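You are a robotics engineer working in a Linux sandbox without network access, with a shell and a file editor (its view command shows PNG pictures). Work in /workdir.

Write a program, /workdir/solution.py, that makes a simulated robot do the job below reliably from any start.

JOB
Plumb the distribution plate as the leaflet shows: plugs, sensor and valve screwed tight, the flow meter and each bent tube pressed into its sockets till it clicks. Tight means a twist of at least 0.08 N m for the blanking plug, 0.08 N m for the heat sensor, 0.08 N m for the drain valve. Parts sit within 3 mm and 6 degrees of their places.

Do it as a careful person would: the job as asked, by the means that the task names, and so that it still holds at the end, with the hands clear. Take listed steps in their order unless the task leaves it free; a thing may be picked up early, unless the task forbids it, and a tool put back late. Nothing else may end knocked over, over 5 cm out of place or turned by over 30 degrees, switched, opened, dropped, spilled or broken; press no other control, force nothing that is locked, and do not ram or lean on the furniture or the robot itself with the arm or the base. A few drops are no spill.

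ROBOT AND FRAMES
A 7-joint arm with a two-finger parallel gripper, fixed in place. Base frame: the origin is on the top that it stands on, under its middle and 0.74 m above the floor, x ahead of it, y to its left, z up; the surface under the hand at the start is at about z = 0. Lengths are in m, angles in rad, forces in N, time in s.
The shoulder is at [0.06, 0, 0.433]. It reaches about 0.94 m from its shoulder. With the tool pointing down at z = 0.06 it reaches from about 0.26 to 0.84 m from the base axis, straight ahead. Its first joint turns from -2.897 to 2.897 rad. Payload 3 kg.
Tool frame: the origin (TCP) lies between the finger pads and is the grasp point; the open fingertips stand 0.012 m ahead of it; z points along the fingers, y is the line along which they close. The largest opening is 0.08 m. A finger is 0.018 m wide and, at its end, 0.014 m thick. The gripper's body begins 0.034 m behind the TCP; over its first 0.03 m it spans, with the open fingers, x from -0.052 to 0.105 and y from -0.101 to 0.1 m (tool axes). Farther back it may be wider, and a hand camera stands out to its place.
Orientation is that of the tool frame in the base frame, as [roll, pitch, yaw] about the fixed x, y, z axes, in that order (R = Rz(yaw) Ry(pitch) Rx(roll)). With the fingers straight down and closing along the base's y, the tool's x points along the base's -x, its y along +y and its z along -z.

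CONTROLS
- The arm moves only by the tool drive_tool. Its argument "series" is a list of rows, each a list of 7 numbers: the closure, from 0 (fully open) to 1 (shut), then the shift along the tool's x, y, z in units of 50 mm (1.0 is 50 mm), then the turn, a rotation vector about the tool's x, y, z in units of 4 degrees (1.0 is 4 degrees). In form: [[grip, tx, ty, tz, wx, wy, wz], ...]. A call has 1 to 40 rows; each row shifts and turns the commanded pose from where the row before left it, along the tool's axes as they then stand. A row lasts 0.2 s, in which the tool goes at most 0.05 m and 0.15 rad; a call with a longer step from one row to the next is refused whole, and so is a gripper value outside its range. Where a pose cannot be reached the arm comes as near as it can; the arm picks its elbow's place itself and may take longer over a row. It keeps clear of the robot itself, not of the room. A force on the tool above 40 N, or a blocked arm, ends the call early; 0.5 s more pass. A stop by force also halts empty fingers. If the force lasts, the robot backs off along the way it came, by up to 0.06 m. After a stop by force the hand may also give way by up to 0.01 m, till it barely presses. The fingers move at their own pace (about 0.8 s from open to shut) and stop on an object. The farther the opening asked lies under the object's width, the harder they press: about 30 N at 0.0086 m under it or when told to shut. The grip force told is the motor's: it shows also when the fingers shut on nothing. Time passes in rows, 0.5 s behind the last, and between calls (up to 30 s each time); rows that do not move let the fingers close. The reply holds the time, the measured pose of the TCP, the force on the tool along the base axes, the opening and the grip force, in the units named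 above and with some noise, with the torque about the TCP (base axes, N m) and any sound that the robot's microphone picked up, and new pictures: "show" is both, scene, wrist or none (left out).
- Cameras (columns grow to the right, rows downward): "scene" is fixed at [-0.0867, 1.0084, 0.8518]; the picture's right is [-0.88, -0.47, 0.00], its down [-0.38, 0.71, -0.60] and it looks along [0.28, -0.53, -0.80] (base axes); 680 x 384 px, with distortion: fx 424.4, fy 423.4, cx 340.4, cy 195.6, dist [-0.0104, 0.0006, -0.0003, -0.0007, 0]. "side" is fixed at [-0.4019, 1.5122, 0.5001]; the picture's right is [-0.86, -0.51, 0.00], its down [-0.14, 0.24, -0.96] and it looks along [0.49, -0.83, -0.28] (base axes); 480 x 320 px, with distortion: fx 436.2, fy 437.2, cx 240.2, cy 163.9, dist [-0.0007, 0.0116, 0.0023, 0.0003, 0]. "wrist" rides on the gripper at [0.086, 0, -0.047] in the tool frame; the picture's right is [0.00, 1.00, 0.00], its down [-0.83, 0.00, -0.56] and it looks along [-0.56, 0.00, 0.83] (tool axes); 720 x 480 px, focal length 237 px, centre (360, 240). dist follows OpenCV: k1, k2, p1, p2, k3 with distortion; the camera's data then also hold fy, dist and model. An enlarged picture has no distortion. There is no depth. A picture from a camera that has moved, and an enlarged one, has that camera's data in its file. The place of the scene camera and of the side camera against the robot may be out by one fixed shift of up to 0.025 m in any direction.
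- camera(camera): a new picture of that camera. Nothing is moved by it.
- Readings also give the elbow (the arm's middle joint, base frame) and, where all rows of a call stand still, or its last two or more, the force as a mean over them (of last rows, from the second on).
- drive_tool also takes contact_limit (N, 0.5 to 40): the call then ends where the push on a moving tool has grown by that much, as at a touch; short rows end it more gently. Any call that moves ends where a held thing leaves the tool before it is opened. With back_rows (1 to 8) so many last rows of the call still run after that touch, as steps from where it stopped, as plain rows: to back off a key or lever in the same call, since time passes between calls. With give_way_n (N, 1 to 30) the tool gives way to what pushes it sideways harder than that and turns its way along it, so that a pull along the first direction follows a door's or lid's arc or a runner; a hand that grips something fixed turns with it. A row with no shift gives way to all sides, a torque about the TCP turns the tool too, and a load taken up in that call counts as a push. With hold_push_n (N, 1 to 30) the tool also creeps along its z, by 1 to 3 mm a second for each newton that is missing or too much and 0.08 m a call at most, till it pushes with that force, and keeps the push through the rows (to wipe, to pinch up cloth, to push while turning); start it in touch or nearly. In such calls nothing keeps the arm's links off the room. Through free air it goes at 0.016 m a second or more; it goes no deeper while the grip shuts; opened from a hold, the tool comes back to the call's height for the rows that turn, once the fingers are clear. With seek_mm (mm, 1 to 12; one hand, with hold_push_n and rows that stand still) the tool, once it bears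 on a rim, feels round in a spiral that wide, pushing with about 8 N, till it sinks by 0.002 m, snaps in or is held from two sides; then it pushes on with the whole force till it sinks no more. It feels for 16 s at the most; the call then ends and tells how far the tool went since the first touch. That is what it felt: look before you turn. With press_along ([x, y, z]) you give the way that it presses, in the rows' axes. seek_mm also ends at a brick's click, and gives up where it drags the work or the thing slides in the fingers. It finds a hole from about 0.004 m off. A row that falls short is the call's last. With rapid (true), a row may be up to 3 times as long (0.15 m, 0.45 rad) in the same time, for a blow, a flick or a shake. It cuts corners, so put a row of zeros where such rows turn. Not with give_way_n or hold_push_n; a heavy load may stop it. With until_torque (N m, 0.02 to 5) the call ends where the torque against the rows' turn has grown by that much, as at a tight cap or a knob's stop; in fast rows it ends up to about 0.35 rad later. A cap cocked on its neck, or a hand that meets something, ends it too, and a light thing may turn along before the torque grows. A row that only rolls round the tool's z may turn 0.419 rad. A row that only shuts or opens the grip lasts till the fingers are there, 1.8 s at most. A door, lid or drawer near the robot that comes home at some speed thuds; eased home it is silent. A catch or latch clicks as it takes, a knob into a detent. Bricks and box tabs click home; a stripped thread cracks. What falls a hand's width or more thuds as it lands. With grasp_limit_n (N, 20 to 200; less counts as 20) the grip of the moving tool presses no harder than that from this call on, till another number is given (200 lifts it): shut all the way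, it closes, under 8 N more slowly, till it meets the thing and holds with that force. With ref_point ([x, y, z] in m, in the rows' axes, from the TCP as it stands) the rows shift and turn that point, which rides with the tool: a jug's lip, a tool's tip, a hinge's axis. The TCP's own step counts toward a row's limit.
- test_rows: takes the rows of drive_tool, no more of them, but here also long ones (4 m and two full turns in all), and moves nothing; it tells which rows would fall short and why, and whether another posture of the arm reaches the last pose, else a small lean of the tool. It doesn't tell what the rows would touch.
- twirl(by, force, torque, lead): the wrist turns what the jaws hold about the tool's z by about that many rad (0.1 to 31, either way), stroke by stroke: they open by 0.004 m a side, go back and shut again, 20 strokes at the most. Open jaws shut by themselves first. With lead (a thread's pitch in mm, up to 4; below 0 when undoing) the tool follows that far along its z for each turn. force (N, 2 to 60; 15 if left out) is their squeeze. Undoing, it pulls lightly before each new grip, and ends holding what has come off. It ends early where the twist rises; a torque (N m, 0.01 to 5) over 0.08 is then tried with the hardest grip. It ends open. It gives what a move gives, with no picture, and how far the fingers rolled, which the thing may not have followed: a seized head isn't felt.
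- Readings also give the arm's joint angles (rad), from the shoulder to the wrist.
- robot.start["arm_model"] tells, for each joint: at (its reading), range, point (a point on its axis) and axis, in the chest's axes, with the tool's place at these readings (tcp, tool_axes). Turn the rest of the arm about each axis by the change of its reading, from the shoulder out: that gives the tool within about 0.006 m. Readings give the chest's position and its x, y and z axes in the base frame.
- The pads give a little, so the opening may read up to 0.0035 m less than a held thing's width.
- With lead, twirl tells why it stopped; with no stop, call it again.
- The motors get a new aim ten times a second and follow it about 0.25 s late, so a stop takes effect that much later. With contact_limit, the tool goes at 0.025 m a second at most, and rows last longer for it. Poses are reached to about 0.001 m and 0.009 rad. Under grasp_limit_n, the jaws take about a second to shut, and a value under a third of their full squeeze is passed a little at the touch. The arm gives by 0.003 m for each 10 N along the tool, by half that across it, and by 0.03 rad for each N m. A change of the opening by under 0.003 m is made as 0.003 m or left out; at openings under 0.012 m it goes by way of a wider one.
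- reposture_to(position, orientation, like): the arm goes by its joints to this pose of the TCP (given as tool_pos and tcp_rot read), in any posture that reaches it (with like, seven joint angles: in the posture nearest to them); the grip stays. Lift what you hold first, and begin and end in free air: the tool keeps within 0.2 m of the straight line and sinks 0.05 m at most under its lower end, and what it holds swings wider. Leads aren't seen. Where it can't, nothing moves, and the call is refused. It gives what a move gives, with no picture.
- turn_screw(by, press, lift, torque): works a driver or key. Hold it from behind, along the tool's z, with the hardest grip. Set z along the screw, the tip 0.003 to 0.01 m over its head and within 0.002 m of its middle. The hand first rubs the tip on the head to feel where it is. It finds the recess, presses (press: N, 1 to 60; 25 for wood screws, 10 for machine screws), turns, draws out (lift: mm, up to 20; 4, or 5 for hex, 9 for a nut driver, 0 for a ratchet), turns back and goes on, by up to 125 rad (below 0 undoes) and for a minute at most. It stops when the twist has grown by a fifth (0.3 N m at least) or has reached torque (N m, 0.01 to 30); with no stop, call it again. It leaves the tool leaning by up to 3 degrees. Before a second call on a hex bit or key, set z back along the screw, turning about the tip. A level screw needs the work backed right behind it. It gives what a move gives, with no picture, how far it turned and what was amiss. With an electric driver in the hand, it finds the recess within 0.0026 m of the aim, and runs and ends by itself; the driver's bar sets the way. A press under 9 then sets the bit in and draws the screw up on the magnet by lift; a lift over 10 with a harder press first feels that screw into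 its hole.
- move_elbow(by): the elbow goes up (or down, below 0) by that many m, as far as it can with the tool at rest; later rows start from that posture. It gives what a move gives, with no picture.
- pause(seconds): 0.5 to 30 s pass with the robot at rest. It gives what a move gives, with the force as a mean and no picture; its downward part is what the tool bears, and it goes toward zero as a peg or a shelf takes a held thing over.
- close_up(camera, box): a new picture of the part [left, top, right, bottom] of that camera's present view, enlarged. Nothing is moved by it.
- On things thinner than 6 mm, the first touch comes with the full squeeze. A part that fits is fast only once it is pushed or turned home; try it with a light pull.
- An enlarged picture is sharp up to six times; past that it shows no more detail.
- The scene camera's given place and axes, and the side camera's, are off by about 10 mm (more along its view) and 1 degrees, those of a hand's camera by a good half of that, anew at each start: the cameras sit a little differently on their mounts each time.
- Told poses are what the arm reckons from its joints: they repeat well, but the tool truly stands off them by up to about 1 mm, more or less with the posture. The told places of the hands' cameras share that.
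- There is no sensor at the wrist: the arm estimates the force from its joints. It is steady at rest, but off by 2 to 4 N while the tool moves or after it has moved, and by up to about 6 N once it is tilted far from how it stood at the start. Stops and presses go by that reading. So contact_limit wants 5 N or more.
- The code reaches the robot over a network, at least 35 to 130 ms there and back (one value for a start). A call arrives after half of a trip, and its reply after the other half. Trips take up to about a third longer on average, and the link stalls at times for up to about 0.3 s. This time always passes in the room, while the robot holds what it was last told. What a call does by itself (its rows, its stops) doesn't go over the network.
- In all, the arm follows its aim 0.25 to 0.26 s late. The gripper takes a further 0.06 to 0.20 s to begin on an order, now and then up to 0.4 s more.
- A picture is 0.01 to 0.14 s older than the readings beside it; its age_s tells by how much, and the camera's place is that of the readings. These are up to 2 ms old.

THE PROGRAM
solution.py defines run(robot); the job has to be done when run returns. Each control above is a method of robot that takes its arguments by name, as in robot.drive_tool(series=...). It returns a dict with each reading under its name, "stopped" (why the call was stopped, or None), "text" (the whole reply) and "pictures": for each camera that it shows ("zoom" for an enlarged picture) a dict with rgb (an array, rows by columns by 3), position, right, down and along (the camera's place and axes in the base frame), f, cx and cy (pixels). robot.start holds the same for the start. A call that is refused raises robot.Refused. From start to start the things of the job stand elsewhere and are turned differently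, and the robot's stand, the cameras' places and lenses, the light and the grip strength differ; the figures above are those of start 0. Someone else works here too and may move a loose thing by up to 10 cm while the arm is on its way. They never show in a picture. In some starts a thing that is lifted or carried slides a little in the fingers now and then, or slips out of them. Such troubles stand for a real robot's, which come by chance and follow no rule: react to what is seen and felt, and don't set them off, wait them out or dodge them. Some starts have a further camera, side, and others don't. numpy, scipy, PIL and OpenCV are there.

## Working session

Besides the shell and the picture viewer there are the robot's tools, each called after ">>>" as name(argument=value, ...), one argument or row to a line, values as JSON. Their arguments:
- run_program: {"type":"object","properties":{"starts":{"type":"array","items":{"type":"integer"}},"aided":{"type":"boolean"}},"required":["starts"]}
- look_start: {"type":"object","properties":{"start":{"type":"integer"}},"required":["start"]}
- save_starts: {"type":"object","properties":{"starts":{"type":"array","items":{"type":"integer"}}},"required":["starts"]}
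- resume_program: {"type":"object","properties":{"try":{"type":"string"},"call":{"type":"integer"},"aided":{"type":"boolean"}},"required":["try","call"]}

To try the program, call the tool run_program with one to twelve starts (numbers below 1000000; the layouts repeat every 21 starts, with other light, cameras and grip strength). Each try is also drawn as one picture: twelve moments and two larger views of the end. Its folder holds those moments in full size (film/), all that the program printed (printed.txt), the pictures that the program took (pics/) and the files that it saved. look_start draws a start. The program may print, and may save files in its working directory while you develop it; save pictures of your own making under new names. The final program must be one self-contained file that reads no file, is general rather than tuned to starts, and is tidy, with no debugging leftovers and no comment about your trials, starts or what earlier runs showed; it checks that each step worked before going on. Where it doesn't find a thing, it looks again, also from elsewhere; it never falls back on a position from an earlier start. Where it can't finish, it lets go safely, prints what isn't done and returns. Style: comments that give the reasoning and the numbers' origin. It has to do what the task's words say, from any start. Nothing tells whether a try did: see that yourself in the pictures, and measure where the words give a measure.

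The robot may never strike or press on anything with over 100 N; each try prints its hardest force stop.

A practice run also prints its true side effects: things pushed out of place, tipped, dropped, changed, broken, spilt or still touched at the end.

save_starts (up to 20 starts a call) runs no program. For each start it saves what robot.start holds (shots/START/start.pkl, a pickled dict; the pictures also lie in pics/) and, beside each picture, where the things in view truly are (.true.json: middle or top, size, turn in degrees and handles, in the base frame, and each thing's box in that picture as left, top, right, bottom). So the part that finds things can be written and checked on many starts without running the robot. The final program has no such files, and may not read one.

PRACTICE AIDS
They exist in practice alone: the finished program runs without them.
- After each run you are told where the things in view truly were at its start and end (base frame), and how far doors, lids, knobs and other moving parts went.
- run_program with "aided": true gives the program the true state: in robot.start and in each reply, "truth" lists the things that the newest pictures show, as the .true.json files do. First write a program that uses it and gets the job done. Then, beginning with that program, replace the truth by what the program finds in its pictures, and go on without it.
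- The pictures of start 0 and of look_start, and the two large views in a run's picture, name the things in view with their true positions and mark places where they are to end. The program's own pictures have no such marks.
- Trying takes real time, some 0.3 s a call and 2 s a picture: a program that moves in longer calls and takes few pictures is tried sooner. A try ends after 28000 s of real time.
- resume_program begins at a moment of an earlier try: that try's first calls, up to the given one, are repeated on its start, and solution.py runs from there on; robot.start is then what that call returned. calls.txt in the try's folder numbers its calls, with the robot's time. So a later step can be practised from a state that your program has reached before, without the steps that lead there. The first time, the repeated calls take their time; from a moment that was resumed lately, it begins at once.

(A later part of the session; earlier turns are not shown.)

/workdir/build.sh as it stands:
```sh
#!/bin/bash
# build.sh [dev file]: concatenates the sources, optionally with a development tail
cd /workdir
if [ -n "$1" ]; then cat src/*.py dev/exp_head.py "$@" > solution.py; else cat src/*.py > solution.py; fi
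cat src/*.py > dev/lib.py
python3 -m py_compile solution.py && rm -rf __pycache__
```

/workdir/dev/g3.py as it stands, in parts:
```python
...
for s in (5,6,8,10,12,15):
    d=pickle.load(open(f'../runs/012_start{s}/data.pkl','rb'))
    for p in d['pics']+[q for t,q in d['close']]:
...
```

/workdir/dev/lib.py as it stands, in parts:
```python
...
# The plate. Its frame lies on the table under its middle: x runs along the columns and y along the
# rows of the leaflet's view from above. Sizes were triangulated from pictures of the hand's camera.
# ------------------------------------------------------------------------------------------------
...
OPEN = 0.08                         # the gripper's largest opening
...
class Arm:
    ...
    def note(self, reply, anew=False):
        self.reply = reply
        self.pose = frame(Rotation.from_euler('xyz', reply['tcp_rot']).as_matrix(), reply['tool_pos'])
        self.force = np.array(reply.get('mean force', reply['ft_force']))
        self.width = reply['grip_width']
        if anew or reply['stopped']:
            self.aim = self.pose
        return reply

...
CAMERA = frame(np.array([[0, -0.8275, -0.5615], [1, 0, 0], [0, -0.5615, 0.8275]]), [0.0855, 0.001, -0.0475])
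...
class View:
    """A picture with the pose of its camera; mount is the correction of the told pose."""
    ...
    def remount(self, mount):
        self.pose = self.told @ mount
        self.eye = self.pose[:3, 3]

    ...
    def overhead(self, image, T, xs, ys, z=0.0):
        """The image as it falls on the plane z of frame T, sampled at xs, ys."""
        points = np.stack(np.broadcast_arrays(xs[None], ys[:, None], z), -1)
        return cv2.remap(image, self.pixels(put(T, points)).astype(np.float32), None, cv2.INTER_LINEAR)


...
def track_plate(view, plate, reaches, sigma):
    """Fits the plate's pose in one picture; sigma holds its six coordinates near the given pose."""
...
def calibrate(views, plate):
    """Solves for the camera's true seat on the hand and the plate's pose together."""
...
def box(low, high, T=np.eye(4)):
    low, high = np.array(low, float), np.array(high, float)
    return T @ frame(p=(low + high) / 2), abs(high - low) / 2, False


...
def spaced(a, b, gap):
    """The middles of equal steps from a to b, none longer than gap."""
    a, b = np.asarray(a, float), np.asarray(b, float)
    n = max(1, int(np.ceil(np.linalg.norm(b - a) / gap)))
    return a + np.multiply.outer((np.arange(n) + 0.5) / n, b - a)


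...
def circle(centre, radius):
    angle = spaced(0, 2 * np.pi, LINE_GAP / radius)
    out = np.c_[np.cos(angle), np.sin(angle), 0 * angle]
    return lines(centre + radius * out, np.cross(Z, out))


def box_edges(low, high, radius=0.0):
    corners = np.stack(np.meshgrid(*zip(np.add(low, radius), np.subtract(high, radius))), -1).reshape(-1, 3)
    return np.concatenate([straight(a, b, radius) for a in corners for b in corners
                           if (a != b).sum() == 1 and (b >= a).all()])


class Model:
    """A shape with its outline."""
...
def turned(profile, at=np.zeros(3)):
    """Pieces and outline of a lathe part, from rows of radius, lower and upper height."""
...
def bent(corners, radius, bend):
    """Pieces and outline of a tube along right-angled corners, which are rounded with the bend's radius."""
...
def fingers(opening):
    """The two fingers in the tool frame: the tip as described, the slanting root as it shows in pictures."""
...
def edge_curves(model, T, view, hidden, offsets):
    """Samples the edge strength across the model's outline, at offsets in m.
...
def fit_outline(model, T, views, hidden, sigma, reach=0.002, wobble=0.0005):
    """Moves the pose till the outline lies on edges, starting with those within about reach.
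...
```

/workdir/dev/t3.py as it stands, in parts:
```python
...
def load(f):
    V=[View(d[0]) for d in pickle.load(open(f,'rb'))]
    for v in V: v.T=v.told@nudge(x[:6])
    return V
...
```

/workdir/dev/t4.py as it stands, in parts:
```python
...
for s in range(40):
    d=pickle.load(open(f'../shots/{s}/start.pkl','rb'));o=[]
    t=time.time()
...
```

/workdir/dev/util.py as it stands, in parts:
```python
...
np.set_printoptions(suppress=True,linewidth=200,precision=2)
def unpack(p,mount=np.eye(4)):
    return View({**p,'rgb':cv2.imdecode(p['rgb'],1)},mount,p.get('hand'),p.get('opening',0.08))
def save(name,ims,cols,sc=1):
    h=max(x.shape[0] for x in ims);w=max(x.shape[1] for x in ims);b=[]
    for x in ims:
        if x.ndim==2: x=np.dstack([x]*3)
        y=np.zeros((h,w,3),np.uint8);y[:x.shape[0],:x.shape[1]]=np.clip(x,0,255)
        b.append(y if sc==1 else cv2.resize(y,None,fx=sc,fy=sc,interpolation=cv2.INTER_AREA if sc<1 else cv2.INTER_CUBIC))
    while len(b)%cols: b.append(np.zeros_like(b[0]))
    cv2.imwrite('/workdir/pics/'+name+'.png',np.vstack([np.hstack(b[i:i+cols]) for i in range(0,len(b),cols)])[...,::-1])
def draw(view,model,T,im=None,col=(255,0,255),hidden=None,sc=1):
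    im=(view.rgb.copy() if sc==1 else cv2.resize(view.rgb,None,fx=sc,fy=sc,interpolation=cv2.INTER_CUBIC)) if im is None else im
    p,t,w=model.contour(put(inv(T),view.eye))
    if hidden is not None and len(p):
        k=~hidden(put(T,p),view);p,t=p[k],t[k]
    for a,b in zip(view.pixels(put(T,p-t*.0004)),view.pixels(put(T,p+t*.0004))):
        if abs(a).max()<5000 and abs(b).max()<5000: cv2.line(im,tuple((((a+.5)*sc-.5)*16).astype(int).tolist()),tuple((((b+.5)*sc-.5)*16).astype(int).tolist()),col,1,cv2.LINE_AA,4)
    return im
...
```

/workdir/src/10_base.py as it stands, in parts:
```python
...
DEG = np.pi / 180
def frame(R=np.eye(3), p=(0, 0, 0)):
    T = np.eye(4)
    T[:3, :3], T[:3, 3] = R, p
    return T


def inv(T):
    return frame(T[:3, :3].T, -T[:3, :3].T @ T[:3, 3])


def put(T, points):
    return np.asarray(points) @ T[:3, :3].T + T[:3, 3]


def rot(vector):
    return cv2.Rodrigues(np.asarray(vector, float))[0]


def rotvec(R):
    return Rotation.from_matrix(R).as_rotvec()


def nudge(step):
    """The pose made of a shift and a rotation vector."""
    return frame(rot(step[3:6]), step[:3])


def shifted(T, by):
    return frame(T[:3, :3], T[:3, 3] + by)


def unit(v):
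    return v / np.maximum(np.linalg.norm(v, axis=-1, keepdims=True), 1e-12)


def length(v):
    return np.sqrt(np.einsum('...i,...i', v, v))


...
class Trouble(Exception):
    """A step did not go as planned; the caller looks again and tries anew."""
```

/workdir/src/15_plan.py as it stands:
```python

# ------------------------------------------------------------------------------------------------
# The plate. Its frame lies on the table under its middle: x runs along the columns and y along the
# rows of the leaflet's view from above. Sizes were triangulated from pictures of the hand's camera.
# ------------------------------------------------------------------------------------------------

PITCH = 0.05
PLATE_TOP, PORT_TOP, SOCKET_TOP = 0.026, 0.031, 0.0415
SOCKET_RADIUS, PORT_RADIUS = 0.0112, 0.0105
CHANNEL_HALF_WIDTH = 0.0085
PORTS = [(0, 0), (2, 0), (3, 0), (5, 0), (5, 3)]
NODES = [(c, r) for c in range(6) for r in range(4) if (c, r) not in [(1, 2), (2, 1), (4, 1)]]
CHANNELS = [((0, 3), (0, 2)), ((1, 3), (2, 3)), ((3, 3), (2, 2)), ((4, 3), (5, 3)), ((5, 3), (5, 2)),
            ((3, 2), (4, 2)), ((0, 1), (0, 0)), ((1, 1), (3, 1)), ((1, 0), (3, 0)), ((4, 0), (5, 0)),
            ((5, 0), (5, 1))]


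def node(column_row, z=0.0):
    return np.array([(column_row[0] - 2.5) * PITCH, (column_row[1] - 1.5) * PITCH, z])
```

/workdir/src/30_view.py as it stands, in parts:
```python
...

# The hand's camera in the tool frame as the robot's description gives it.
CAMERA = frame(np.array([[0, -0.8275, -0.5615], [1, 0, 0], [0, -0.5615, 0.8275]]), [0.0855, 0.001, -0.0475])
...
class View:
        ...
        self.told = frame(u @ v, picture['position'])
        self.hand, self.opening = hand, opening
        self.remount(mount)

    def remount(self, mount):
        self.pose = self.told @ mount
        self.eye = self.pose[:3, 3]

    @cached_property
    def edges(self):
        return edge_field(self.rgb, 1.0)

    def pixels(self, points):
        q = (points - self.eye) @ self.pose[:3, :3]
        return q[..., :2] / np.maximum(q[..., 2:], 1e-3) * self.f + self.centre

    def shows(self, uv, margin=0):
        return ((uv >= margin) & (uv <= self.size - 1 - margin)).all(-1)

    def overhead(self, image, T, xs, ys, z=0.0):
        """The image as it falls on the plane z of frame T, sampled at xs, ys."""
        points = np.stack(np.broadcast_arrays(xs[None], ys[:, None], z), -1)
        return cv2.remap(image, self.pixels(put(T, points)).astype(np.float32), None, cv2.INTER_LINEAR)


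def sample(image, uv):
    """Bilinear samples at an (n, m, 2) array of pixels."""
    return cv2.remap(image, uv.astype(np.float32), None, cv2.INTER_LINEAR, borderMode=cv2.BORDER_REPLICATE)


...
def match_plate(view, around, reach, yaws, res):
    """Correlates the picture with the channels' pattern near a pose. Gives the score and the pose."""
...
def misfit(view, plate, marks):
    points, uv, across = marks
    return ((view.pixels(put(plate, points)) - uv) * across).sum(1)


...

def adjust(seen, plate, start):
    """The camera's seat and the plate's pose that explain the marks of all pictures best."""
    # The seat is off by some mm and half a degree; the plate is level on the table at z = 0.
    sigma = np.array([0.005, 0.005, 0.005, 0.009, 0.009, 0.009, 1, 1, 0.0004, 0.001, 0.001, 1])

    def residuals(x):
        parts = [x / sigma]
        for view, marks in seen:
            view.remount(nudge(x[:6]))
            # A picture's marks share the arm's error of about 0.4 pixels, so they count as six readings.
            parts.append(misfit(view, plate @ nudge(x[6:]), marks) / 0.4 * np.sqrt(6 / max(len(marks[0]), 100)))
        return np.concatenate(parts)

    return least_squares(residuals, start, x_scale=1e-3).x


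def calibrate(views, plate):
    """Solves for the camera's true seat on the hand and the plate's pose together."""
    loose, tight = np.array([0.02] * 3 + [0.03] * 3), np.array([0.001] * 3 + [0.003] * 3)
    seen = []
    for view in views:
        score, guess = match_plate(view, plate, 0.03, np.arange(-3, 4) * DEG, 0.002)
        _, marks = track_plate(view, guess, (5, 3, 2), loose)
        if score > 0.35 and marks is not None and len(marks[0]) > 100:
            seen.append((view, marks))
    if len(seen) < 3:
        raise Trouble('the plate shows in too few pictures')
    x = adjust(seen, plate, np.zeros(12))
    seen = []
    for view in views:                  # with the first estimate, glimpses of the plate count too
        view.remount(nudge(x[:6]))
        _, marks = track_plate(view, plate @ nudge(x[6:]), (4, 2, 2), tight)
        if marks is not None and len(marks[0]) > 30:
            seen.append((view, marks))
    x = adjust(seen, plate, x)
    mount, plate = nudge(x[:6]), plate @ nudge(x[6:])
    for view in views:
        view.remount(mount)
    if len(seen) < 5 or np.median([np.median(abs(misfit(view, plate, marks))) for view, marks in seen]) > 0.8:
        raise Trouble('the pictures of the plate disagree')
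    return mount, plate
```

View /workdir/pics/a.png

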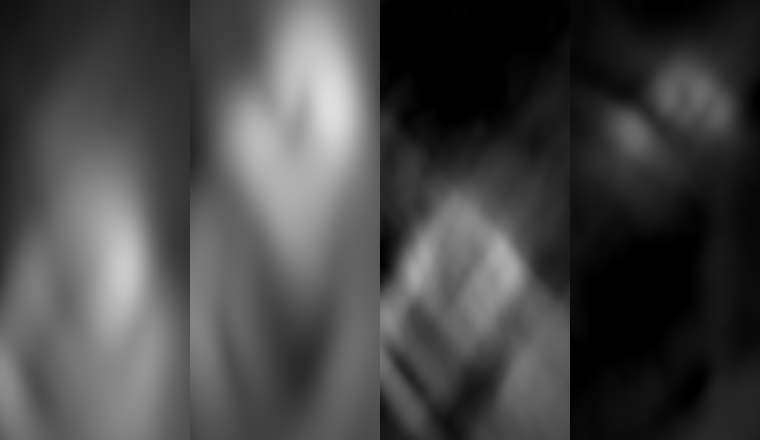

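```bash
cd /workdir/dev && cat > g4.py <<'E'
from util import *
def pads(w,p):
    p=np.array(p)*1e-3;P=[];O=[]
    for s in (1,-1):
        lo,hi=[-p[0],s*(w/2+p[4]),p[2]],[p[0],s*(w/2+p[1]),p[3]]
        lo,hi=np.minimum(lo,hi),np.maximum(lo,hi)
        P.append(box(lo,hi));O.append(box_edges(lo,hi))
    return Model(P,O)
def score(m,T,v):
    o=np.linspace(-.0006,.0006,19);g=np.exp(-.5*(o/.00015)**2);g/=g.sum()
    c,w,_=edge_curves(m,T,v,nohide,o);return (c@g)@w/w.sum()
V=[]
for r,idx in (('014',(4,5,10,11,16,17)),('015',(3,7,11,15))):
    d=pickle.load(open(f'../runs/{r}_start1/data.pkl','rb'))
    V+=[unpack(d['out'][i][1],d['mount']) for i in idx]
p=np.array([9,9.5,-7,11,0.])
sig=np.array([.002]*3+[1e-4]*3)
for it in range(4):
    Ts=[fit_outline(pads(v.opening,p),v.hand,[v],nohide,sig,reach=.0012)[0] for v in V]
    for i in (1,2,3,4,0):
        ds=np.arange(-1.5,1.51,.1)
        sc=[np.mean([score(pads(v.opening,p+np.eye(5)[i]*x),T,v) for T,v in zip(Ts,V)]) for x in ds]
        p[i]+=ds[np.argmax(sc)]
    print(p,max(sc),np.mean([(inv(v.hand)@T)[:3,3]*1e3 for T,v in zip(Ts,V)],0),np.std([(inv(v.hand)@T)[:3,3]*1e3 for T,v in zip(Ts,V)],0))
ims=[draw(V[i],pads(V[i].opening,p),Ts[i]) for i in (0,7)]
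for s in (5,6,8,10,12,15):
    d=pickle.load(open(f'../runs/012_start{s}/data.pkl','rb'));st=pickle.load(open(f'../shots/{s}/start.pkl','rb'))
    hand=frame(Rotation.from_euler('xyz',st['tcp_rot']).as_matrix(),st['tool_pos'])
    v=View(st['pictures']['wrist'],d['mount'],hand,st['grip_width'])
    T,q,l=fit_outline(pads(v.opening,p),hand,[v],nohide,sig,reach=.0012)
    print(s,(inv(hand)@T)[:3,3]*1e3,q,(inv(hand)@v.told-CAMERA)[:3,3]*1e3,v.f)
    if s<8: ims.append(draw(v,pads(v.opening,p),T,sc=3)[800:1280,720:1440])
save('a',ims,2)
E
python3 g4.py
```

```text
[ 8.9  9.5 -5.5 10.8  0. ] 0.3427670684846372 [-1.08  0.75 -0.44] [0.38 0.36 0.75]
[ 8.9  9.5 -4.5 10.6  0. ] 0.3792769982505286 [-1.12  0.76 -0.1 ] [0.43 0.36 0.43]
[ 8.9  9.5 -4.5 10.4  0. ] 0.4134708422350138 [-1.12  0.76 -0.24] [0.51 0.37 0.2 ]
[ 8.8  9.5 -4.6 10.3  0. ] 0.41246703282559577 [-1.07  0.76 -0.17] [0.52 0.38 0.19]
5 [ 0.03  1.25 -0.19] [0.6] [0.7  0.13 0.1 ] 236.6
6 [-0.01 -0.95 -0.37] [0.62] [ 0.6  -2.42 -0.1 ] 236.6
8 [-0.52 -0.56 -0.13] [0.59] [-0.8  -1.83  0.03] 236.6
10 [-1.17  0.38  0.51] [0.61] [-1.   -0.91  0.2 ] 236.6
12 [-1.45  0.89 -0.81] [0.53] [-1.1  -0.16 -0.1 ] 236.6
15 [-0.62  0.86  0.28] [0.57] [-0.31 -0.25  0.37] 236.6
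```

View /workdir/pics/a.png

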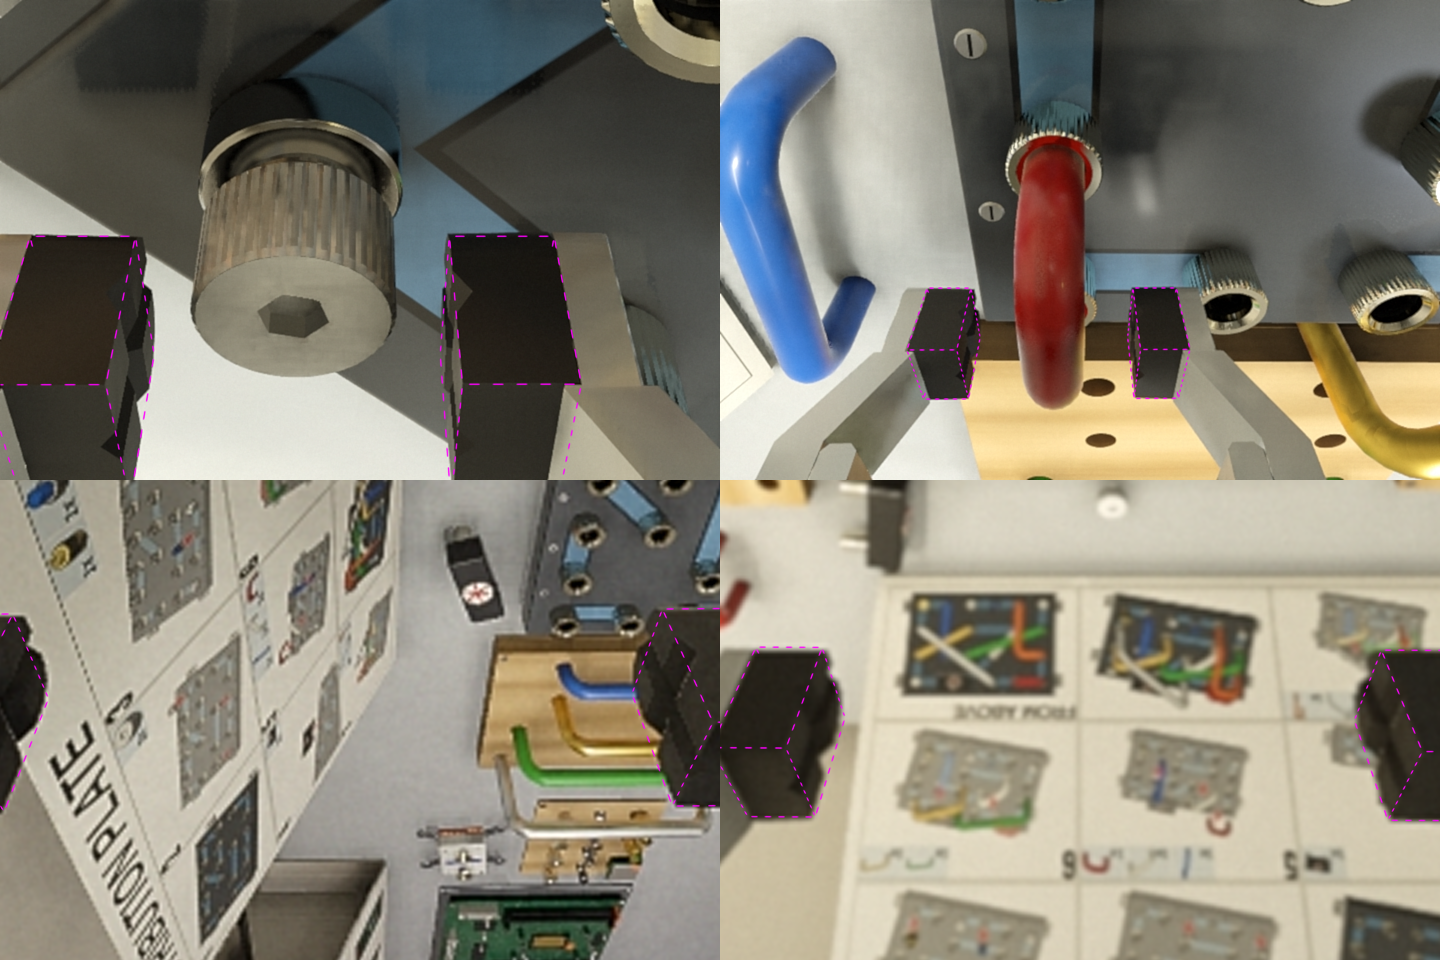

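```bash
cd /workdir/dev && cat > g5.py <<'E'
from util import *
for s in (5,6):
    d=pickle.load(open(f'../runs/012_start{s}/data.pkl','rb'))
    for p in d['pics'][:9]+[q for t,q in d['close'][:4]]:
        v=unpack(p);E=inv(v.hand@CAMERA)@v.told
        print(s,((inv(v.hand)@v.told)[:3,3]-CAMERA[:3,3])*1e3,rotvec(E[:3,:3])*1e3,'world',(v.told[:3,3]-(v.hand@CAMERA)[:3,3])*1e3,p.get('age_s'),p['position'],p['right'])
E
python3 g5.py
```

```text
5 [ 1.63 -0.15  0.04] [-1.8   1.    1.01] world [-1.42  0.82 -0.04] 0.026 [ 0.35 -0.2   0.32] [0.58 0.82 0.  ]
5 [ 1.2  -2.35 -0.17] [-0.77  1.17  0.  ] world [-1.74  1.98  0.17] 0.05 [ 0.49 -0.18  0.32] [ 0.93 -0.37  0.  ]
5 [ 1.38 -1.87 -0.14] [0.06 1.81 1.23] world [-1.54  1.74  0.15] 0.056 [ 0.69 -0.2   0.32] [ 0.98 -0.21 -0.  ]
5 [ 1.27  0.1  -0.2 ] [-0.94 -0.18  1.33] world [-1.16  0.53  0.2 ] 0.056 [ 0.58 -0.2   0.32] [0.34 0.94 0.  ]
5 [-0.6   0.36 -0.  ] [-0.41 -0.38 -0.16] world [-0.11  0.69  0.  ] 0.043 [ 0.6  -0.29  0.32] [-0.93  0.37 -0.  ]
5 [-0.44  0.17  0.16] [-0.73 -0.21 -0.91] world [ 0.17  0.44 -0.16] 0.033 [ 0.35 -0.38  0.32] [-0.74  0.67  0.  ]
5 [-1.41 -1.62  0.08] [-0.48 -0.91 -0.64] world [ 0.1   2.15 -0.09] 0.047 [ 0.53 -0.3   0.32] [-0.69 -0.72  0.  ]
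5 [-1.28 -1.23  0.87] [-2.1   0.44 -0.2 ] world [ 0.34  1.84 -0.64] 0.042 [ 0.42 -0.3   0.31] [-0.86 -0.51  0.  ]
5 [-1.1  -1.2   0.08] [-0.21  1.03 -0.29] world [0.58 1.52 0.12] 0.027 [ 0.28 -0.4   0.31] [-0.89 -0.45 -0.  ]
5 [1.61 0.01 0.07] [-2.16  0.09 -0.28] world [-1.5   0.58 -0.07] 0.054 [ 0.72 -0.25  0.3 ] [ 0.35  0.94 -0.  ]
5 [ 1.69 -0.11  0.24] [-1.52 -0.38  0.59] world [-1.34  1.02 -0.24] 0.041 [ 0.47 -0.36  0.26] [0.66 0.75 0.  ]
5 [-1.08 -2.1   0.75] [-1.53  0.25 -0.6 ] world [-0.61  2.36 -0.44] 0.054 [ 0.54 -0.12  0.26] [-0.28 -0.96 -0.  ]
5 [ 2.01 -0.86  0.  ] [-0.85  0.2  -0.17] world [-1.86  1.15 -0.  ] 0.044 [ 0.3  -0.34  0.28] [0.82 0.58 0.  ]
6 [ 2.11 -1.36 -0.2 ] [-1.61 -1.48 -1.25] world [ 0.38 -2.49  0.2 ] 0.076 [0.22 0.35 0.32] [-0.91  0.41 -0.  ]
6 [-0.23 -2.52 -0.27] [-2.4   0.8  -0.98] world [-0.25 -2.52  0.27] 0.081 [0.17 0.48 0.32] [ 0.19  0.98 -0.  ]
6 [ 0.17 -2.21  0.3 ] [-3.32  0.21 -0.79] world [-0.38 -2.18 -0.3 ] 0.077 [0.2  0.69 0.32] [0.09 1.   0.  ]
6 [ 1.81 -1.05  0.41] [-0.41 -1.66 -1.25] world [ 0.58 -2.01 -0.42] 0.085 [0.21 0.6  0.32] [-0.97  0.24 -0.  ]
6 [ 0.78  0.28 -0.  ] [ 0.72  1.2  -0.29] world [ 0.68 -0.47  0.  ] 0.074 [0.3  0.63 0.32] [-0.26 -0.97  0.  ]
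6 [1.05 0.31 0.13] [1.84 1.46 0.17] world [ 0.74 -0.81 -0.13] 0.093 [0.39 0.38 0.32] [-0.52 -0.86  0.  ]
6 [-0.57 -0.17  0.07] [-1.81  1.98  1.16] world [-0.45 -0.38 -0.07] 0.061 [0.28 0.56 0.32] [ 0.84 -0.54  0.  ]
6 [-0.86 -0.29  0.25] [-1.69  1.5   0.57] world [-0.81 -0.42 -0.25] 0.082 [0.22 0.43 0.32] [ 0.72 -0.69 -0.  ]
6 [-0.73 -0.58  0.28] [-0.39  3.74  1.08] world [-0.94 -0.17 -0.16] 0.092 [0.36 0.34 0.31] [ 0.74 -0.67  0.  ]
6 [ 1.98 -1.51 -0.5 ] [-0.89 -0.51 -0.06] world [ 0.93 -2.36 -0.03] 0.092 [0.24 0.64 0.3 ] [-0.97  0.26 -0.  ]
6 [ 1.39 -1.    0.04] [ 0.58 -0.21 -1.75] world [ 0.86 -1.49 -0.04] 0.07 [0.11 0.51 0.27] [-1.   0.1 -0. ]
6 [ 1.52 -1.92  0.03] [-1.08 -0.27 -2.25] world [ 0.62 -2.37 -0.03] 0.094 [0.36 0.39 0.25] [-0.8  0.6 -0. ]
6 [-1.04 -0.73 -0.05] [-1.53  1.45 -0.18] world [-1.01 -0.78  0.04] 0.064 [0.17 0.4  0.27] [ 0.95 -0.3   0.  ]
```

```bash
cd /workdir/dev && cat > g6.py <<'E'
from util import *
C0=frame(CAMERA[:3,:3],[.086,0,-.0475])
for f in ['013_start1']+[f'012_start{s}' for s in (5,6,8,10,12,15)]:
    d=pickle.load(open(f'../runs/{f}/data.pkl','rb'))
    for mode in ('told','hand','mix'):
        V=[unpack(p) for p in d['pics']]
        off=np.array([v.told[:3,3]-(v.hand@C0)[:3,3] for v in V])*1e3
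        for v in V:
            if mode=='hand': v.told=v.hand@C0
            if mode=='mix': v.told=frame(v.told[:3,:3],(v.hand@C0)[:3,3])
            v.remount(np.eye(4))
        pl=d['plate'].copy();pl[2,3]=0
        m,pl=calibrate(V,pl)
        r=[]
        for v in V:
            p2,mk=track_plate(v,pl,(4,2,2),np.array([0.002,.002,1e-5,1e-5,1e-5,1e-5]))
            if mk is not None and len(mk[0])>60: r.append(p2[:2,3]-pl[:2,3])
        print(f,mode,'plate',pl[:3,3]*1e3,'mount',m[:3,3]*1e3,'scatter',np.std(r,0)*1e3,*(('off',off.mean(0),off.std(0)) if mode=='told' else ()))
E
python3 g6.py
```

```text
013_start1 told plate [267.48 454.55  -0.07] mount [  4.82   2.91 -11.39] scatter [0.07 0.14] off [-0.95  1.29  0.01] [0.18 0.25 0.11]
013_start1 hand plate [268.57 453.38  -0.06] mount [  4.52   1.83 -11.37] scatter [0.13 0.14]
013_start1 mix plate [268.45 453.36  -0.06] mount [  4.54   2.63 -11.31] scatter [0.05 0.14]
012_start5 told plate [ 454.83 -268.52    0.11] mount [2.56 5.62 3.64] scatter [0.24 0.15] off [-0.61  1.4  -0.04] [0.24 0.31 0.21]
012_start5 hand plate [ 455.26 -269.92   -0.28] mount [2.49 4.34 3.89] scatter [0.39 0.18]
012_start5 mix plate [ 455.51 -269.86    0.29] mount [2.38 5.96 3.79] scatter [0.42 0.17]
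012_start6 told plate [269.95 453.25  -0.32] mount [ -2.28  -4.28 -10.56] scatter [0.15 0.28] off [-0.14 -1.35 -0.07] [0.27 0.15 0.19]
012_start6 hand plate [269.48 455.1    0.04] mount [ -2.76  -4.64 -10.39] scatter [0.1  0.25]
012_start6 mix plate [270.04 454.63  -0.3 ] mount [ -2.35  -4.29 -10.33] scatter [0.21 0.33]
012_start8 told plate [514.14 129.21  -0.04] mount [-1.02  2.62 15.94] scatter [0.16 0.29] off [ 0.88 -0.94 -0.01] [0.16 0.31 0.16]
012_start8 hand plate [513.55 130.46   0.13] mount [-1.34  2.57 16.15] scatter [0.25 0.21]
012_start8 mix plate [513.29 130.18  -0.08] mount [-0.81  2.53 16.04] scatter [0.14 0.27]
012_start10 told plate [ 456.75 -270.35   -0.38] mount [-2.08  4.05 -6.78] scatter [0.3 0.2] off [ 1.38 -0.12 -0.08] [0.26 0.24 0.19]
012_start10 hand plate [ 455.28 -270.12    0.13] mount [-2.46  3.77 -7.21] scatter [0.29 0.13]
012_start10 mix plate [ 455.42 -270.24   -0.61] mount [-1.92  4.15 -6.51] scatter [0.34 0.28]
012_start12 told plate [478.77  96.38   0.15] mount [-1.74  0.88  7.29] scatter [0.21 0.21] off [ 1.16  0.97 -0.05] [0.26 0.23 0.17]
012_start12 hand plate [477.19  95.38   0.11] mount [-2.1   0.64  7.69] scatter [0.14 0.22]
012_start12 mix plate [477.61  95.51   0.31] mount [-1.87  1.01  7.33] scatter [0.26 0.16]
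012_start15 told plate [ 455.11 -268.49   -0.37] mount [ 1.86 -3.53 -9.17] scatter [0.17 0.27] off [ 0.7   0.99 -0.05] [0.28 0.26 0.17]
012_start15 hand plate [ 454.6  -269.26   -0.09] mount [ 1.71 -3.07 -9.09] scatter [0.21 0.1 ]
012_start15 mix plate [ 454.49 -269.5    -0.34] mount [ 1.77 -3.91 -9.1 ] scatter [0.18 0.43]
```

```bash
cd /workdir/dev && cat > g7.py <<'E'
from util import *
C0=frame(CAMERA[:3,:3],[.086,0,-.0475])
d0=pickle.load(open('../runs/013_start1/data.pkl','rb'))
for r in ('015','014'):
  d=pickle.load(open(f'../runs/{r}_start1/data.pkl','rb'))
  for n,p in d['out']:
    v=unpack(p,d0['mount'])
    pl,m=track_plate(v,d['plate'],(16,8,4,2),np.array([0.003,.003,1e-5,1e-5,1e-5,1e-5]))
    if m is not None and len(m[0])>25: print(r,n,len(m[0]),'eye',v.eye*1e3,'plate',pl[:2,3]*1e3,'told-hand',(v.told[:3,3]-(v.hand@C0)[:3,3])*1e3,rotvec(v.told[:3,:3]@(v.hand@C0)[:3,:3].T)*1e3)
E
python3 g7.py
```

```text
015 over 84 eye [340.02 316.21 144.19] plate [269.69 451.85] told-hand [-1.   1.3 -0.2] [0.28 0.9  1.24]
015 touch 89 eye [339.32 315.26 127.27] plate [268.91 453.11] told-hand [-1.13  1.44  0.03] [ 0.83 -0.1   0.69]
015 open 74 eye [340.04 314.6  126.66] plate [269.44 455.09] told-hand [-0.53  1.42 -0.05] [-0.35  1.59  0.88]
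015 up 40 eye [219.21 256.49 253.94] plate [267.71 454.28] told-hand [-0.36  0.98  0.06] [0.19 0.38 0.2 ]
015 over 42 eye [340.19 465.37 146.56] plate [268.95 455.28] told-hand [-0.94  1.44 -0.04] [ 0.74  1.27 -0.19]
015 touch 32 eye [339.69 465.54 127.55] plate [269.26 455.02] told-hand [-0.65  1.33  0.3 ] [-0.35  1.03  0.25]
015 open 31 eye [339.61 465.32 127.25] plate [268.99 454.89] told-hand [-0.79  1.33  0.  ] [0.94 1.15 1.21]
015 over 119 eye [292.86 420.08 168.46] plate [268.88 454.2 ] told-hand [-0.86  1.4   0.03] [1.56 2.11 0.86]
015 touch 113 eye [294.9  421.89 161.59] plate [269.05 454.32] told-hand [-0.85  1.52 -0.17] [ 1.45  1.79 -0.42]
015 open 106 eye [295.04 422.76 165.29] plate [269.06 454.03] told-hand [-0.72  1.36 -0.09] [-0.32  0.96 -0.38]
015 over 123 eye [240.62 333.81 190.6 ] plate [268.87 453.59] told-hand [-0.83  1.46 -0.03] [ 0.43 -0.04  1.01]
015 touch 131 eye [240.51 333.92 154.59] plate [269.32 454.86] told-hand [-0.73  1.26 -0.03] [ 0.08 -0.79  0.72]
015 open 133 eye [240.42 333.82 158.3 ] plate [269.19 454.84] told-hand [-0.93  1.36 -0.33] [ 0.06 -0.42  0.67]
```

```bash
cd /workdir && python3 - <<'E'
s=open('src/30_view.py').read()
a=s.index("# The hand's camera in the tool frame");b=s.index("    @cached_property")
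s=s[:a]+'''# The hand's camera in the tool frame, as the robot's description gives it.
CAMERA = frame(rot([-0.5962, 0, 0]) @ np.eye(3), [0.086, 0, -0.0475])
FOCAL, CENTRE, PICTURE = 236.6, np.array([360, 240]), np.array([720, 480])


class Seat:
    """How the hand's camera truly sits, and how the arm's error makes pictures drift with their height."""

    def __init__(self, error=np.zeros(8)):
        self.camera, self.drift = CAMERA @ nudge(error), np.r_[error[6:8], 0]

    def place(self, hand):
        pose = hand @ self.camera
        return shifted(pose, self.drift * (pose[2, 3] - 0.12))      # the camera works about 0.12 m up


class View:
    """A picture with the pose of its camera and, for the hand's camera, the hand's pose and opening."""

    def __init__(self, picture, pose, hand=None, opening=OPEN):
        self.rgb, self.f = picture['rgb'], picture['f']
        self.size = np.array(self.rgb.shape[1::-1])
        self.centre = np.array([picture['cx'], picture['cy']]) - 0.5
        self.pose, self.hand, self.opening = pose, hand, opening

    @property
    def eye(self):
        return self.pose[:3, 3]

'''+s[b:]
s=s.replace("CAMERA = frame(rot([-0.5962, 0, 0]) @ np.eye(3), [0.086, 0, -0.0475])","CAMERA = frame(rot(-Y * 0.5962) @ rot(Z * np.pi / 2), [0.086, 0, -0.0475])")
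a=s.index('def adjust(')
s=s[:a]+'''def adjust(seen, plate, start):
    """The camera's seat and the plate's pose that explain the marks of all pictures best."""
    # The seat is off by some mm and half a degree; the plate is level on the table at z = 0.
    sigma = np.array([0.005, 0.005, 0.01, 0.009, 0.009, 0.009, 0.005, 0.005, 1, 1, 0.0004, 0.001, 0.001, 1])

    def residuals(x):
        parts, seat = [x / sigma], Seat(x)
        for view, marks in seen:
            view.pose = seat.place(view.hand)
            # A picture's marks share the arm's error of about 0.4 pixels, so they count as six readings.
            parts.append(misfit(view, plate @ nudge(x[8:]), marks) / 0.4 * np.sqrt(6 / max(len(marks[0]), 100)))
        return np.concatenate(parts)

    return least_squares(residuals, start, x_scale=1e-3).x


def calibrate(views, plate):
    """Solves for the camera's true seat on the hand and the plate's pose together."""
    loose, tight = np.array([0.02] * 3 + [0.03] * 3), np.array([0.001] * 3 + [0.003] * 3)
    seen = []
    for view in views:
        score, guess = match_plate(view, plate, 0.03, np.arange(-3, 4) * DEG, 0.002)
        _, marks = track_plate(view, guess, (5, 3, 2), loose)
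        if score > 0.35 and marks is not None and len(marks[0]) > 100:
            seen.append((view, marks))
    if len(seen) < 3:
        raise Trouble('the plate shows in too few pictures')
    x = adjust(seen, plate, np.zeros(14))
    seen = []
    for view in views:                  # with the first estimate, glimpses of the plate count too
        view.pose = Seat(x).place(view.hand)
        _, marks = track_plate(view, plate @ nudge(x[8:]), (6, 3, 2), tight)
        if marks is not None and len(marks[0]) > 30:
            seen.append((view, marks))
    x = adjust(seen, plate, x)
    seat, plate = Seat(x), plate @ nudge(x[8:])
    for view in views:
        view.pose = seat.place(view.hand)
    if len(seen) < 5 or np.median([np.median(abs(misfit(view, plate, marks))) for view, marks in seen]) > 0.8:
        raise Trouble('the pictures of the plate disagree')
    return seat, plate
'''
s=s.replace('''    def pixels(self, points):''','''    @cached_property
    def tones(self):
        """Hue in degrees, saturation and value, after the grey table is made a grey of value 1."""
        rgb = cv2.GaussianBlur(self.rgb.astype(np.float32), (0, 0), 1.0)
        few = rgb[::6, ::6].reshape(-1, 3)
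        pale = few[np.ptp(few, axis=1) <= np.maximum(0.22 * few.max(1), np.percentile(np.ptp(few, axis=1), 10))]
        grey = np.median(pale[pale.sum(1) >= np.median(pale.sum(1))], 0)
        return cv2.cvtColor(rgb / (grey + np.float32(1)), cv2.COLOR_RGB2HSV)

    def pixels(self, points):''')
open('src/30_view.py','w').write(s)
s=open('src/15_plan.py').read()
s=s.replace("0.026, 0.031, 0.0415","0.026, 0.033, 0.041").replace("0.0112, 0.0105","0.011, 0.0103")
open('src/15_plan.py','w').write(s)
s=open('dev/util.py').read()
a=s.index('def unpack');b=s.index('def save')
s=s[:a]+'''def unpack(p,seat=Seat()):
    return View({**p,'rgb':cv2.imdecode(p['rgb'],1)},seat.place(p['hand']),p['hand'],p.get('opening',0.08))
'''+s[b:]
open('dev/util.py','w').write(s)
E
cat > src/40_parts.py <<'E'

# ------------------------------------------------------------------------------------------------
# The parts. Each has its frame between its feet, z up. Sizes were fitted to close pictures.
# ------------------------------------------------------------------------------------------------

TUBE_RADIUS, BEND_RADIUS = 0.00675, 0.0172
STUB = (0.0063, 0, 0.0047)      # the thread of a screwed part
SEATED = 0.0284                 # height of a part's foot once it is home


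class Kind(Model):
    """A sort of part.

    marks are points inside it with the colour that shows there. holds are rows of a point on an
    axis, that axis, and the width there, for the fingers. turns are the rotations that leave it the same.
    """

    def __init__(self, name, pieces, outline, marks, holds, turns):
        super().__init__(pieces, outline)
        self.name, self.marks, self.holds, self.turns = name, marks, holds, turns


def fitting(name, profile, bore, marks, holds):
    pieces, outline = turned([STUB] + profile)
    outline += [circle(Z * profile[-1][2], bore)] if bore else []
    return Kind(name, pieces, outline, {colour: np.outer(z, Z) for colour, z in marks.items()},
                [(Z * z, Z, width) for z, width in holds], None)


def feet_frame(a, b):
    """The frame, on the plate, of a part that stands in sockets a and b."""
    a, b = node(a, SEATED), node(b, SEATED)
    return frame(rot(Z * np.arctan2(*(b - a)[1::-1])), (a + b) / 2)


def tube(colour, height, *nodes):
    corners = put(inv(feet_frame(nodes[0], nodes[-1])), [node(nodes[0], SEATED)] +
                  [node(n, SEATED + height) for n in nodes] + [node(nodes[-1], SEATED)])
    pieces, outline = bent(corners, TUBE_RADIUS, BEND_RADIUS)
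    marks, holds = [], []
    for a, b in zip(corners, corners[1:]):
        along, span = unit(b - a), length(b - a)
        marks += list(spaced(a + along * 0.012, b - along * 0.012, 0.015))
        room = span / 2 - BEND_RADIUS - 0.004       # the pads keep to the straight part
        holds += [((a + b) / 2 + along * s, along, 2 * TUBE_RADIUS)
                  for s in np.arange(-9, 10) * 0.01 if abs(s) <= room]
    return Kind(colour + ' tube', pieces, outline, {colour: np.array(marks)}, holds,
                [np.eye(4)] + [frame(rot(Z * np.pi))] * (len(nodes) == 2))


def flow_meter():
    low, high = np.array([-0.036, -0.014, 0.0195]), np.array([0.036, 0.014, 0.0414])
    pieces, outline = [box(low, high)], [box_edges(low, high, 0.0022), circle(Z * 0.0418, 0.0125)]
    for x in -PITCH / 2, PITCH / 2:
        peg = turned([(TUBE_RADIUS, 0, low[2])], X * x)
        pieces, outline = pieces + peg[0], outline + peg[1]
    marks = {'black': np.array([[x, 0, 0.031] for x in (-0.028, -0.022, 0.022, 0.028)])}
    return Kind('flow meter', pieces, outline, marks, [], [np.eye(4), frame(rot(Z * np.pi))])


PLUG = fitting('blanking plug', [(0.0091, 0.0047, 0.0157)], 0.003, {'steel': [0.008, 0.013]}, [(0.0102, 0.018)])
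SENSOR = fitting('heat sensor', [(0.0085, 0.0047, 0.015), (0.0059, 0.015, 0.028)], 0,
                 {'blue': [0.023, 0.026]}, [(0.01, 0.017), (0.022, 0.012)])
VALVE = fitting('drain valve', [(0.0096, 0.0047, 0.015), (0.0103, 0.015, 0.0306), (0.0059, 0.0306, 0.0377)], 0.0038,
                {'gold': [0.01, 0.02, 0.03]}, [(0.01, 0.019), (0.019, 0.021), (0.026, 0.021)])
METER = flow_meter()
TUBES = [('blue', 0.042, (4, 0), (4, 2)), ('white', 0.042, (1, 1), (2, 2)), ('red', 0.042, (0, 3), (1, 3)),
         ('green', 0.064, (0, 1), (3, 2)), ('gold', 0.064, (3, 1), (5, 2)),
         ('silver', 0.086, (2, 3), (5, 1)), ('orange', 0.086, (0, 2), (1, 2), (1, 0))]

# The leaflet's steps in their order: a sort of part and its place on the plate.
STEPS = ([(kind, frame(p=node(port, SEATED))) for kind, port in
          [(PLUG, (0, 0)), (PLUG, (3, 0)), (PLUG, (5, 3)), (VALVE, (5, 0)), (SENSOR, (2, 0))]] +
         [(METER, feet_frame((3, 3), (4, 3)))] + [(tube(*row), feet_frame(row[2], row[-1])) for row in TUBES])
KINDS = list(dict.fromkeys(kind for kind, _ in STEPS))
E
./build.sh; cd dev; cat > k1.py <<'E'
from util import *
print(CAMERA)
out={}
for s,f in [(s,f'../runs/012_start{s}/data.pkl') for s in (5,6,8,10,12,15)]+[(s,f'../runs/011_start{s}/data.pkl') for s in (0,11)]:
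    d=pickle.load(open(f,'rb'))
    V=[unpack(p) for p in d['pics']];pl=d['plate'].copy();pl[2,3]=0
    seat,pl=calibrate(V,pl);print(s,pl[:3,3]*1e3,seat.drift*1e3,len(V))
    out[s]=dict(pics=d['pics'],close=d['close'],seat=seat,plate=pl,truth=d['truth'])
pickle.dump(out,open('old.pkl','wb'))
E
python3 k1.py; cat >> util.py <<'E'
def kind_of(t):
    return [k for k in KINDS if k.name==t['name'].replace('bent ','')][0]
def true_pose(t):
    k=kind_of(t);H=[T for kk,T in STEPS if kk is k][0]
    R=rot(Z*t['yaw']*DEG)@H[:3,:3]
    return frame(R,[*t['centre'][:2],t['foot_top_z'][0]])
E
cat > k2.py <<'E'
from util import *
D=pickle.load(open('old.pkl','rb'));S={}
for s,d in D.items():
    V=[unpack(p,d['seat']) for p in d['pics']]
    for t in d['truth']:
        if t['name']=='leaflet' or t['tilt']>2: continue
        k=kind_of(t);T=true_pose(t)
        for c,P in k.marks.items():
            for v in V:
                uv=v.pixels(put(T,P));ok=v.shows(uv,3)&(put(T,P)[:,2]>(.03 if 'tube' in k.name else 0))
                if ok.any(): S.setdefault(k.name,[]).append(sample(v.tones,uv[ok][None])[0])
    for v in V:
        for name,P in (('wood',[[-.3,.0,.02],[-.28,.03,.02],[.26,.03,.02],[.3,-.02,.02]]),('channel',[[0.,-.025,.026],[-.025,-.025,.026]]),('plate',[[0,-.05,.026],[-.1,0,.026]])):
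            uv=v.pixels(put(d['plate'],P));ok=v.shows(uv,3)
            if ok.any(): S.setdefault(name,[]).append(sample(v.tones,uv[ok][None])[0])
for n,x in S.items():
    x=np.concatenate(x);x[:,0]=(x[:,0]+60)%360-60
    print('%-14s'%n,len(x),*[np.percentile(x[:,i],[5,15,50,85,95]) for i in range(3)])
E
python3 k2.py
```

```text
[[ 0.   -0.83 -0.56  0.09]
 [ 1.    0.    0.    0.  ]
 [ 0.   -0.56  0.83 -0.05]
 [ 0.    0.    0.    1.  ]]
5 [ 454.82 -270.35   -0.29] [-2.26 -2.19  0.  ] 13
6 [269.73 454.53   0.06] [ 1.2  -2.78  0.  ] 13
8 [513.53 130.35   0.09] [-0.13 -0.56  0.  ] 13
10 [ 454.74 -270.03    0.15] [-2.65  0.43  0.  ] 13
12 [477.29  95.21   0.09] [ 0.5 -0.9  0. ] 13
15 [ 454.97 -269.27   -0.07] [ 1.82 -0.05  0.  ] 13
0 [269.14 454.53  -0.04] [0.11 0.05 0.  ] 13
11 [442.52 130.35   0.08] [-1.41 -3.53  0.  ] 13
blanking plug  287 [ 21.24  32.24  43.84 224.14 248.82] [0.01 0.01 0.02 0.06 0.08] [0.69 0.84 1.04 1.26 1.37]
heat sensor    92 [208.2  209.85 211.56 213.62 214.14] [0.43 0.65 0.75 0.79 0.81] [0.81 0.91 1.13 1.32 1.41]
drain valve    92 [28.27 39.22 45.78 48.37 49.79] [0.3  0.51 0.61 0.73 0.78] [0.67 0.74 0.89 1.02 1.24]
flow meter     102 [17.34 29.81 37.77 42.54 45.96] [0.05 0.07 0.1  0.14 0.17] [0.22 0.24 0.35 0.45 0.53]
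red tube       100 [1.91 2.85 4.55 5.84 6.92] [0.3  0.4  0.64 0.75 0.77] [0.78 0.83 1.04 1.31 1.42]
white tube     219 [ 21.3   35.73  46.05 239.32 272.15] [0.01 0.01 0.03 0.05 0.07] [0.92 1.   1.13 1.32 1.47]
blue tube      302 [217.18 218.   220.16 222.08 223.16] [0.36 0.43 0.58 0.67 0.71] [0.89 0.98 1.15 1.35 1.44]
gold tube      401 [37.13 39.44 45.7  50.49 57.33] [0.17 0.33 0.63 0.77 0.86] [0.55 0.72 1.08 1.38 1.48]
green tube     389 [ 90.87  99.37 108.41 110.75 112.39] [0.31 0.38 0.64 0.73 0.77] [0.5  0.62 0.94 1.09 1.15]
silver tube    493 [ 32.5   36.34  39.7  228.68 241.48] [0.01 0.03 0.08 0.49 0.54] [0.7  0.75 0.97 1.51 1.68]
wood           217 [35.36 35.95 38.07 40.17 40.9 ] [0.28 0.33 0.42 0.51 0.54] [0.76 0.84 0.97 1.27 1.34]
channel        152 [203.62 206.69 208.84 211.33 213.43] [0.1  0.18 0.31 0.37 0.4 ] [0.66 0.76 0.94 1.16 1.26]
plate          150 [-17.04  32.43  66.81 232.39 274.25] [0.01 0.01 0.03 0.06 0.08] [0.35 0.39 0.52 0.79 0.9 ]
orange tube    447 [22.04 23.01 25.25 28.29 29.34] [0.27 0.45 0.8  0.88 0.9 ] [0.72 0.78 0.99 1.19 1.32]
```

```bash
cd /workdir/dev && cat > l1.py <<'E'
from util import *
D=pickle.load(open('old.pkl','rb'));ims=[]
for s in (0,5,12):
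    d=D[s];V=[unpack(p,d['seat']) for p in d['pics']]
    t=[t for t in d['truth'] if t['name']=='leaflet']
    if not t: continue
    t=t[0];L=frame(rot(Z*t['yaw']*DEG),[*t['centre'][:2],0])@frame(rot(X*62*DEG),[0,-.0965,0])
    print(s,(inv(d['plate'])@L)[:3,3],t['yaw'])
    xs=np.arange(-.25,.25,.0008);ys=np.arange(.16,-.03,-.0008)
    st=[]
    for v in V:
        im=v.overhead(v.rgb,L,xs,ys).astype(float);im[im.sum(2)==0]=np.nan;st.append(im)
    ims.append(np.nan_to_num(np.nanmedian(st,0)))
for s in (0,5,12):
    d=D[s];V=[unpack(p,d['seat']) for p in d['pics']]
    xs=np.arange(-.5,.6,.00176);ys=np.arange(.35,-.42,-.00176);st=[]
    for v in V:
        im=v.overhead(v.rgb,d['plate'],xs,ys,.02).astype(float);im[im.sum(2)==0]=np.nan;st.append(im)
    if s==12: ims.append(np.isfinite(np.array(st)[...,0]).sum(0)*35.)
    else: ims.append(np.nan_to_num(np.nanmedian(st,0)))
save('a',ims,3)
E
python3 l1.py 2>/dev/null
```

```text
0 [0.04 0.22 0.  ] -90.0
5 [-0.    0.21  0.  ] -180.0
```

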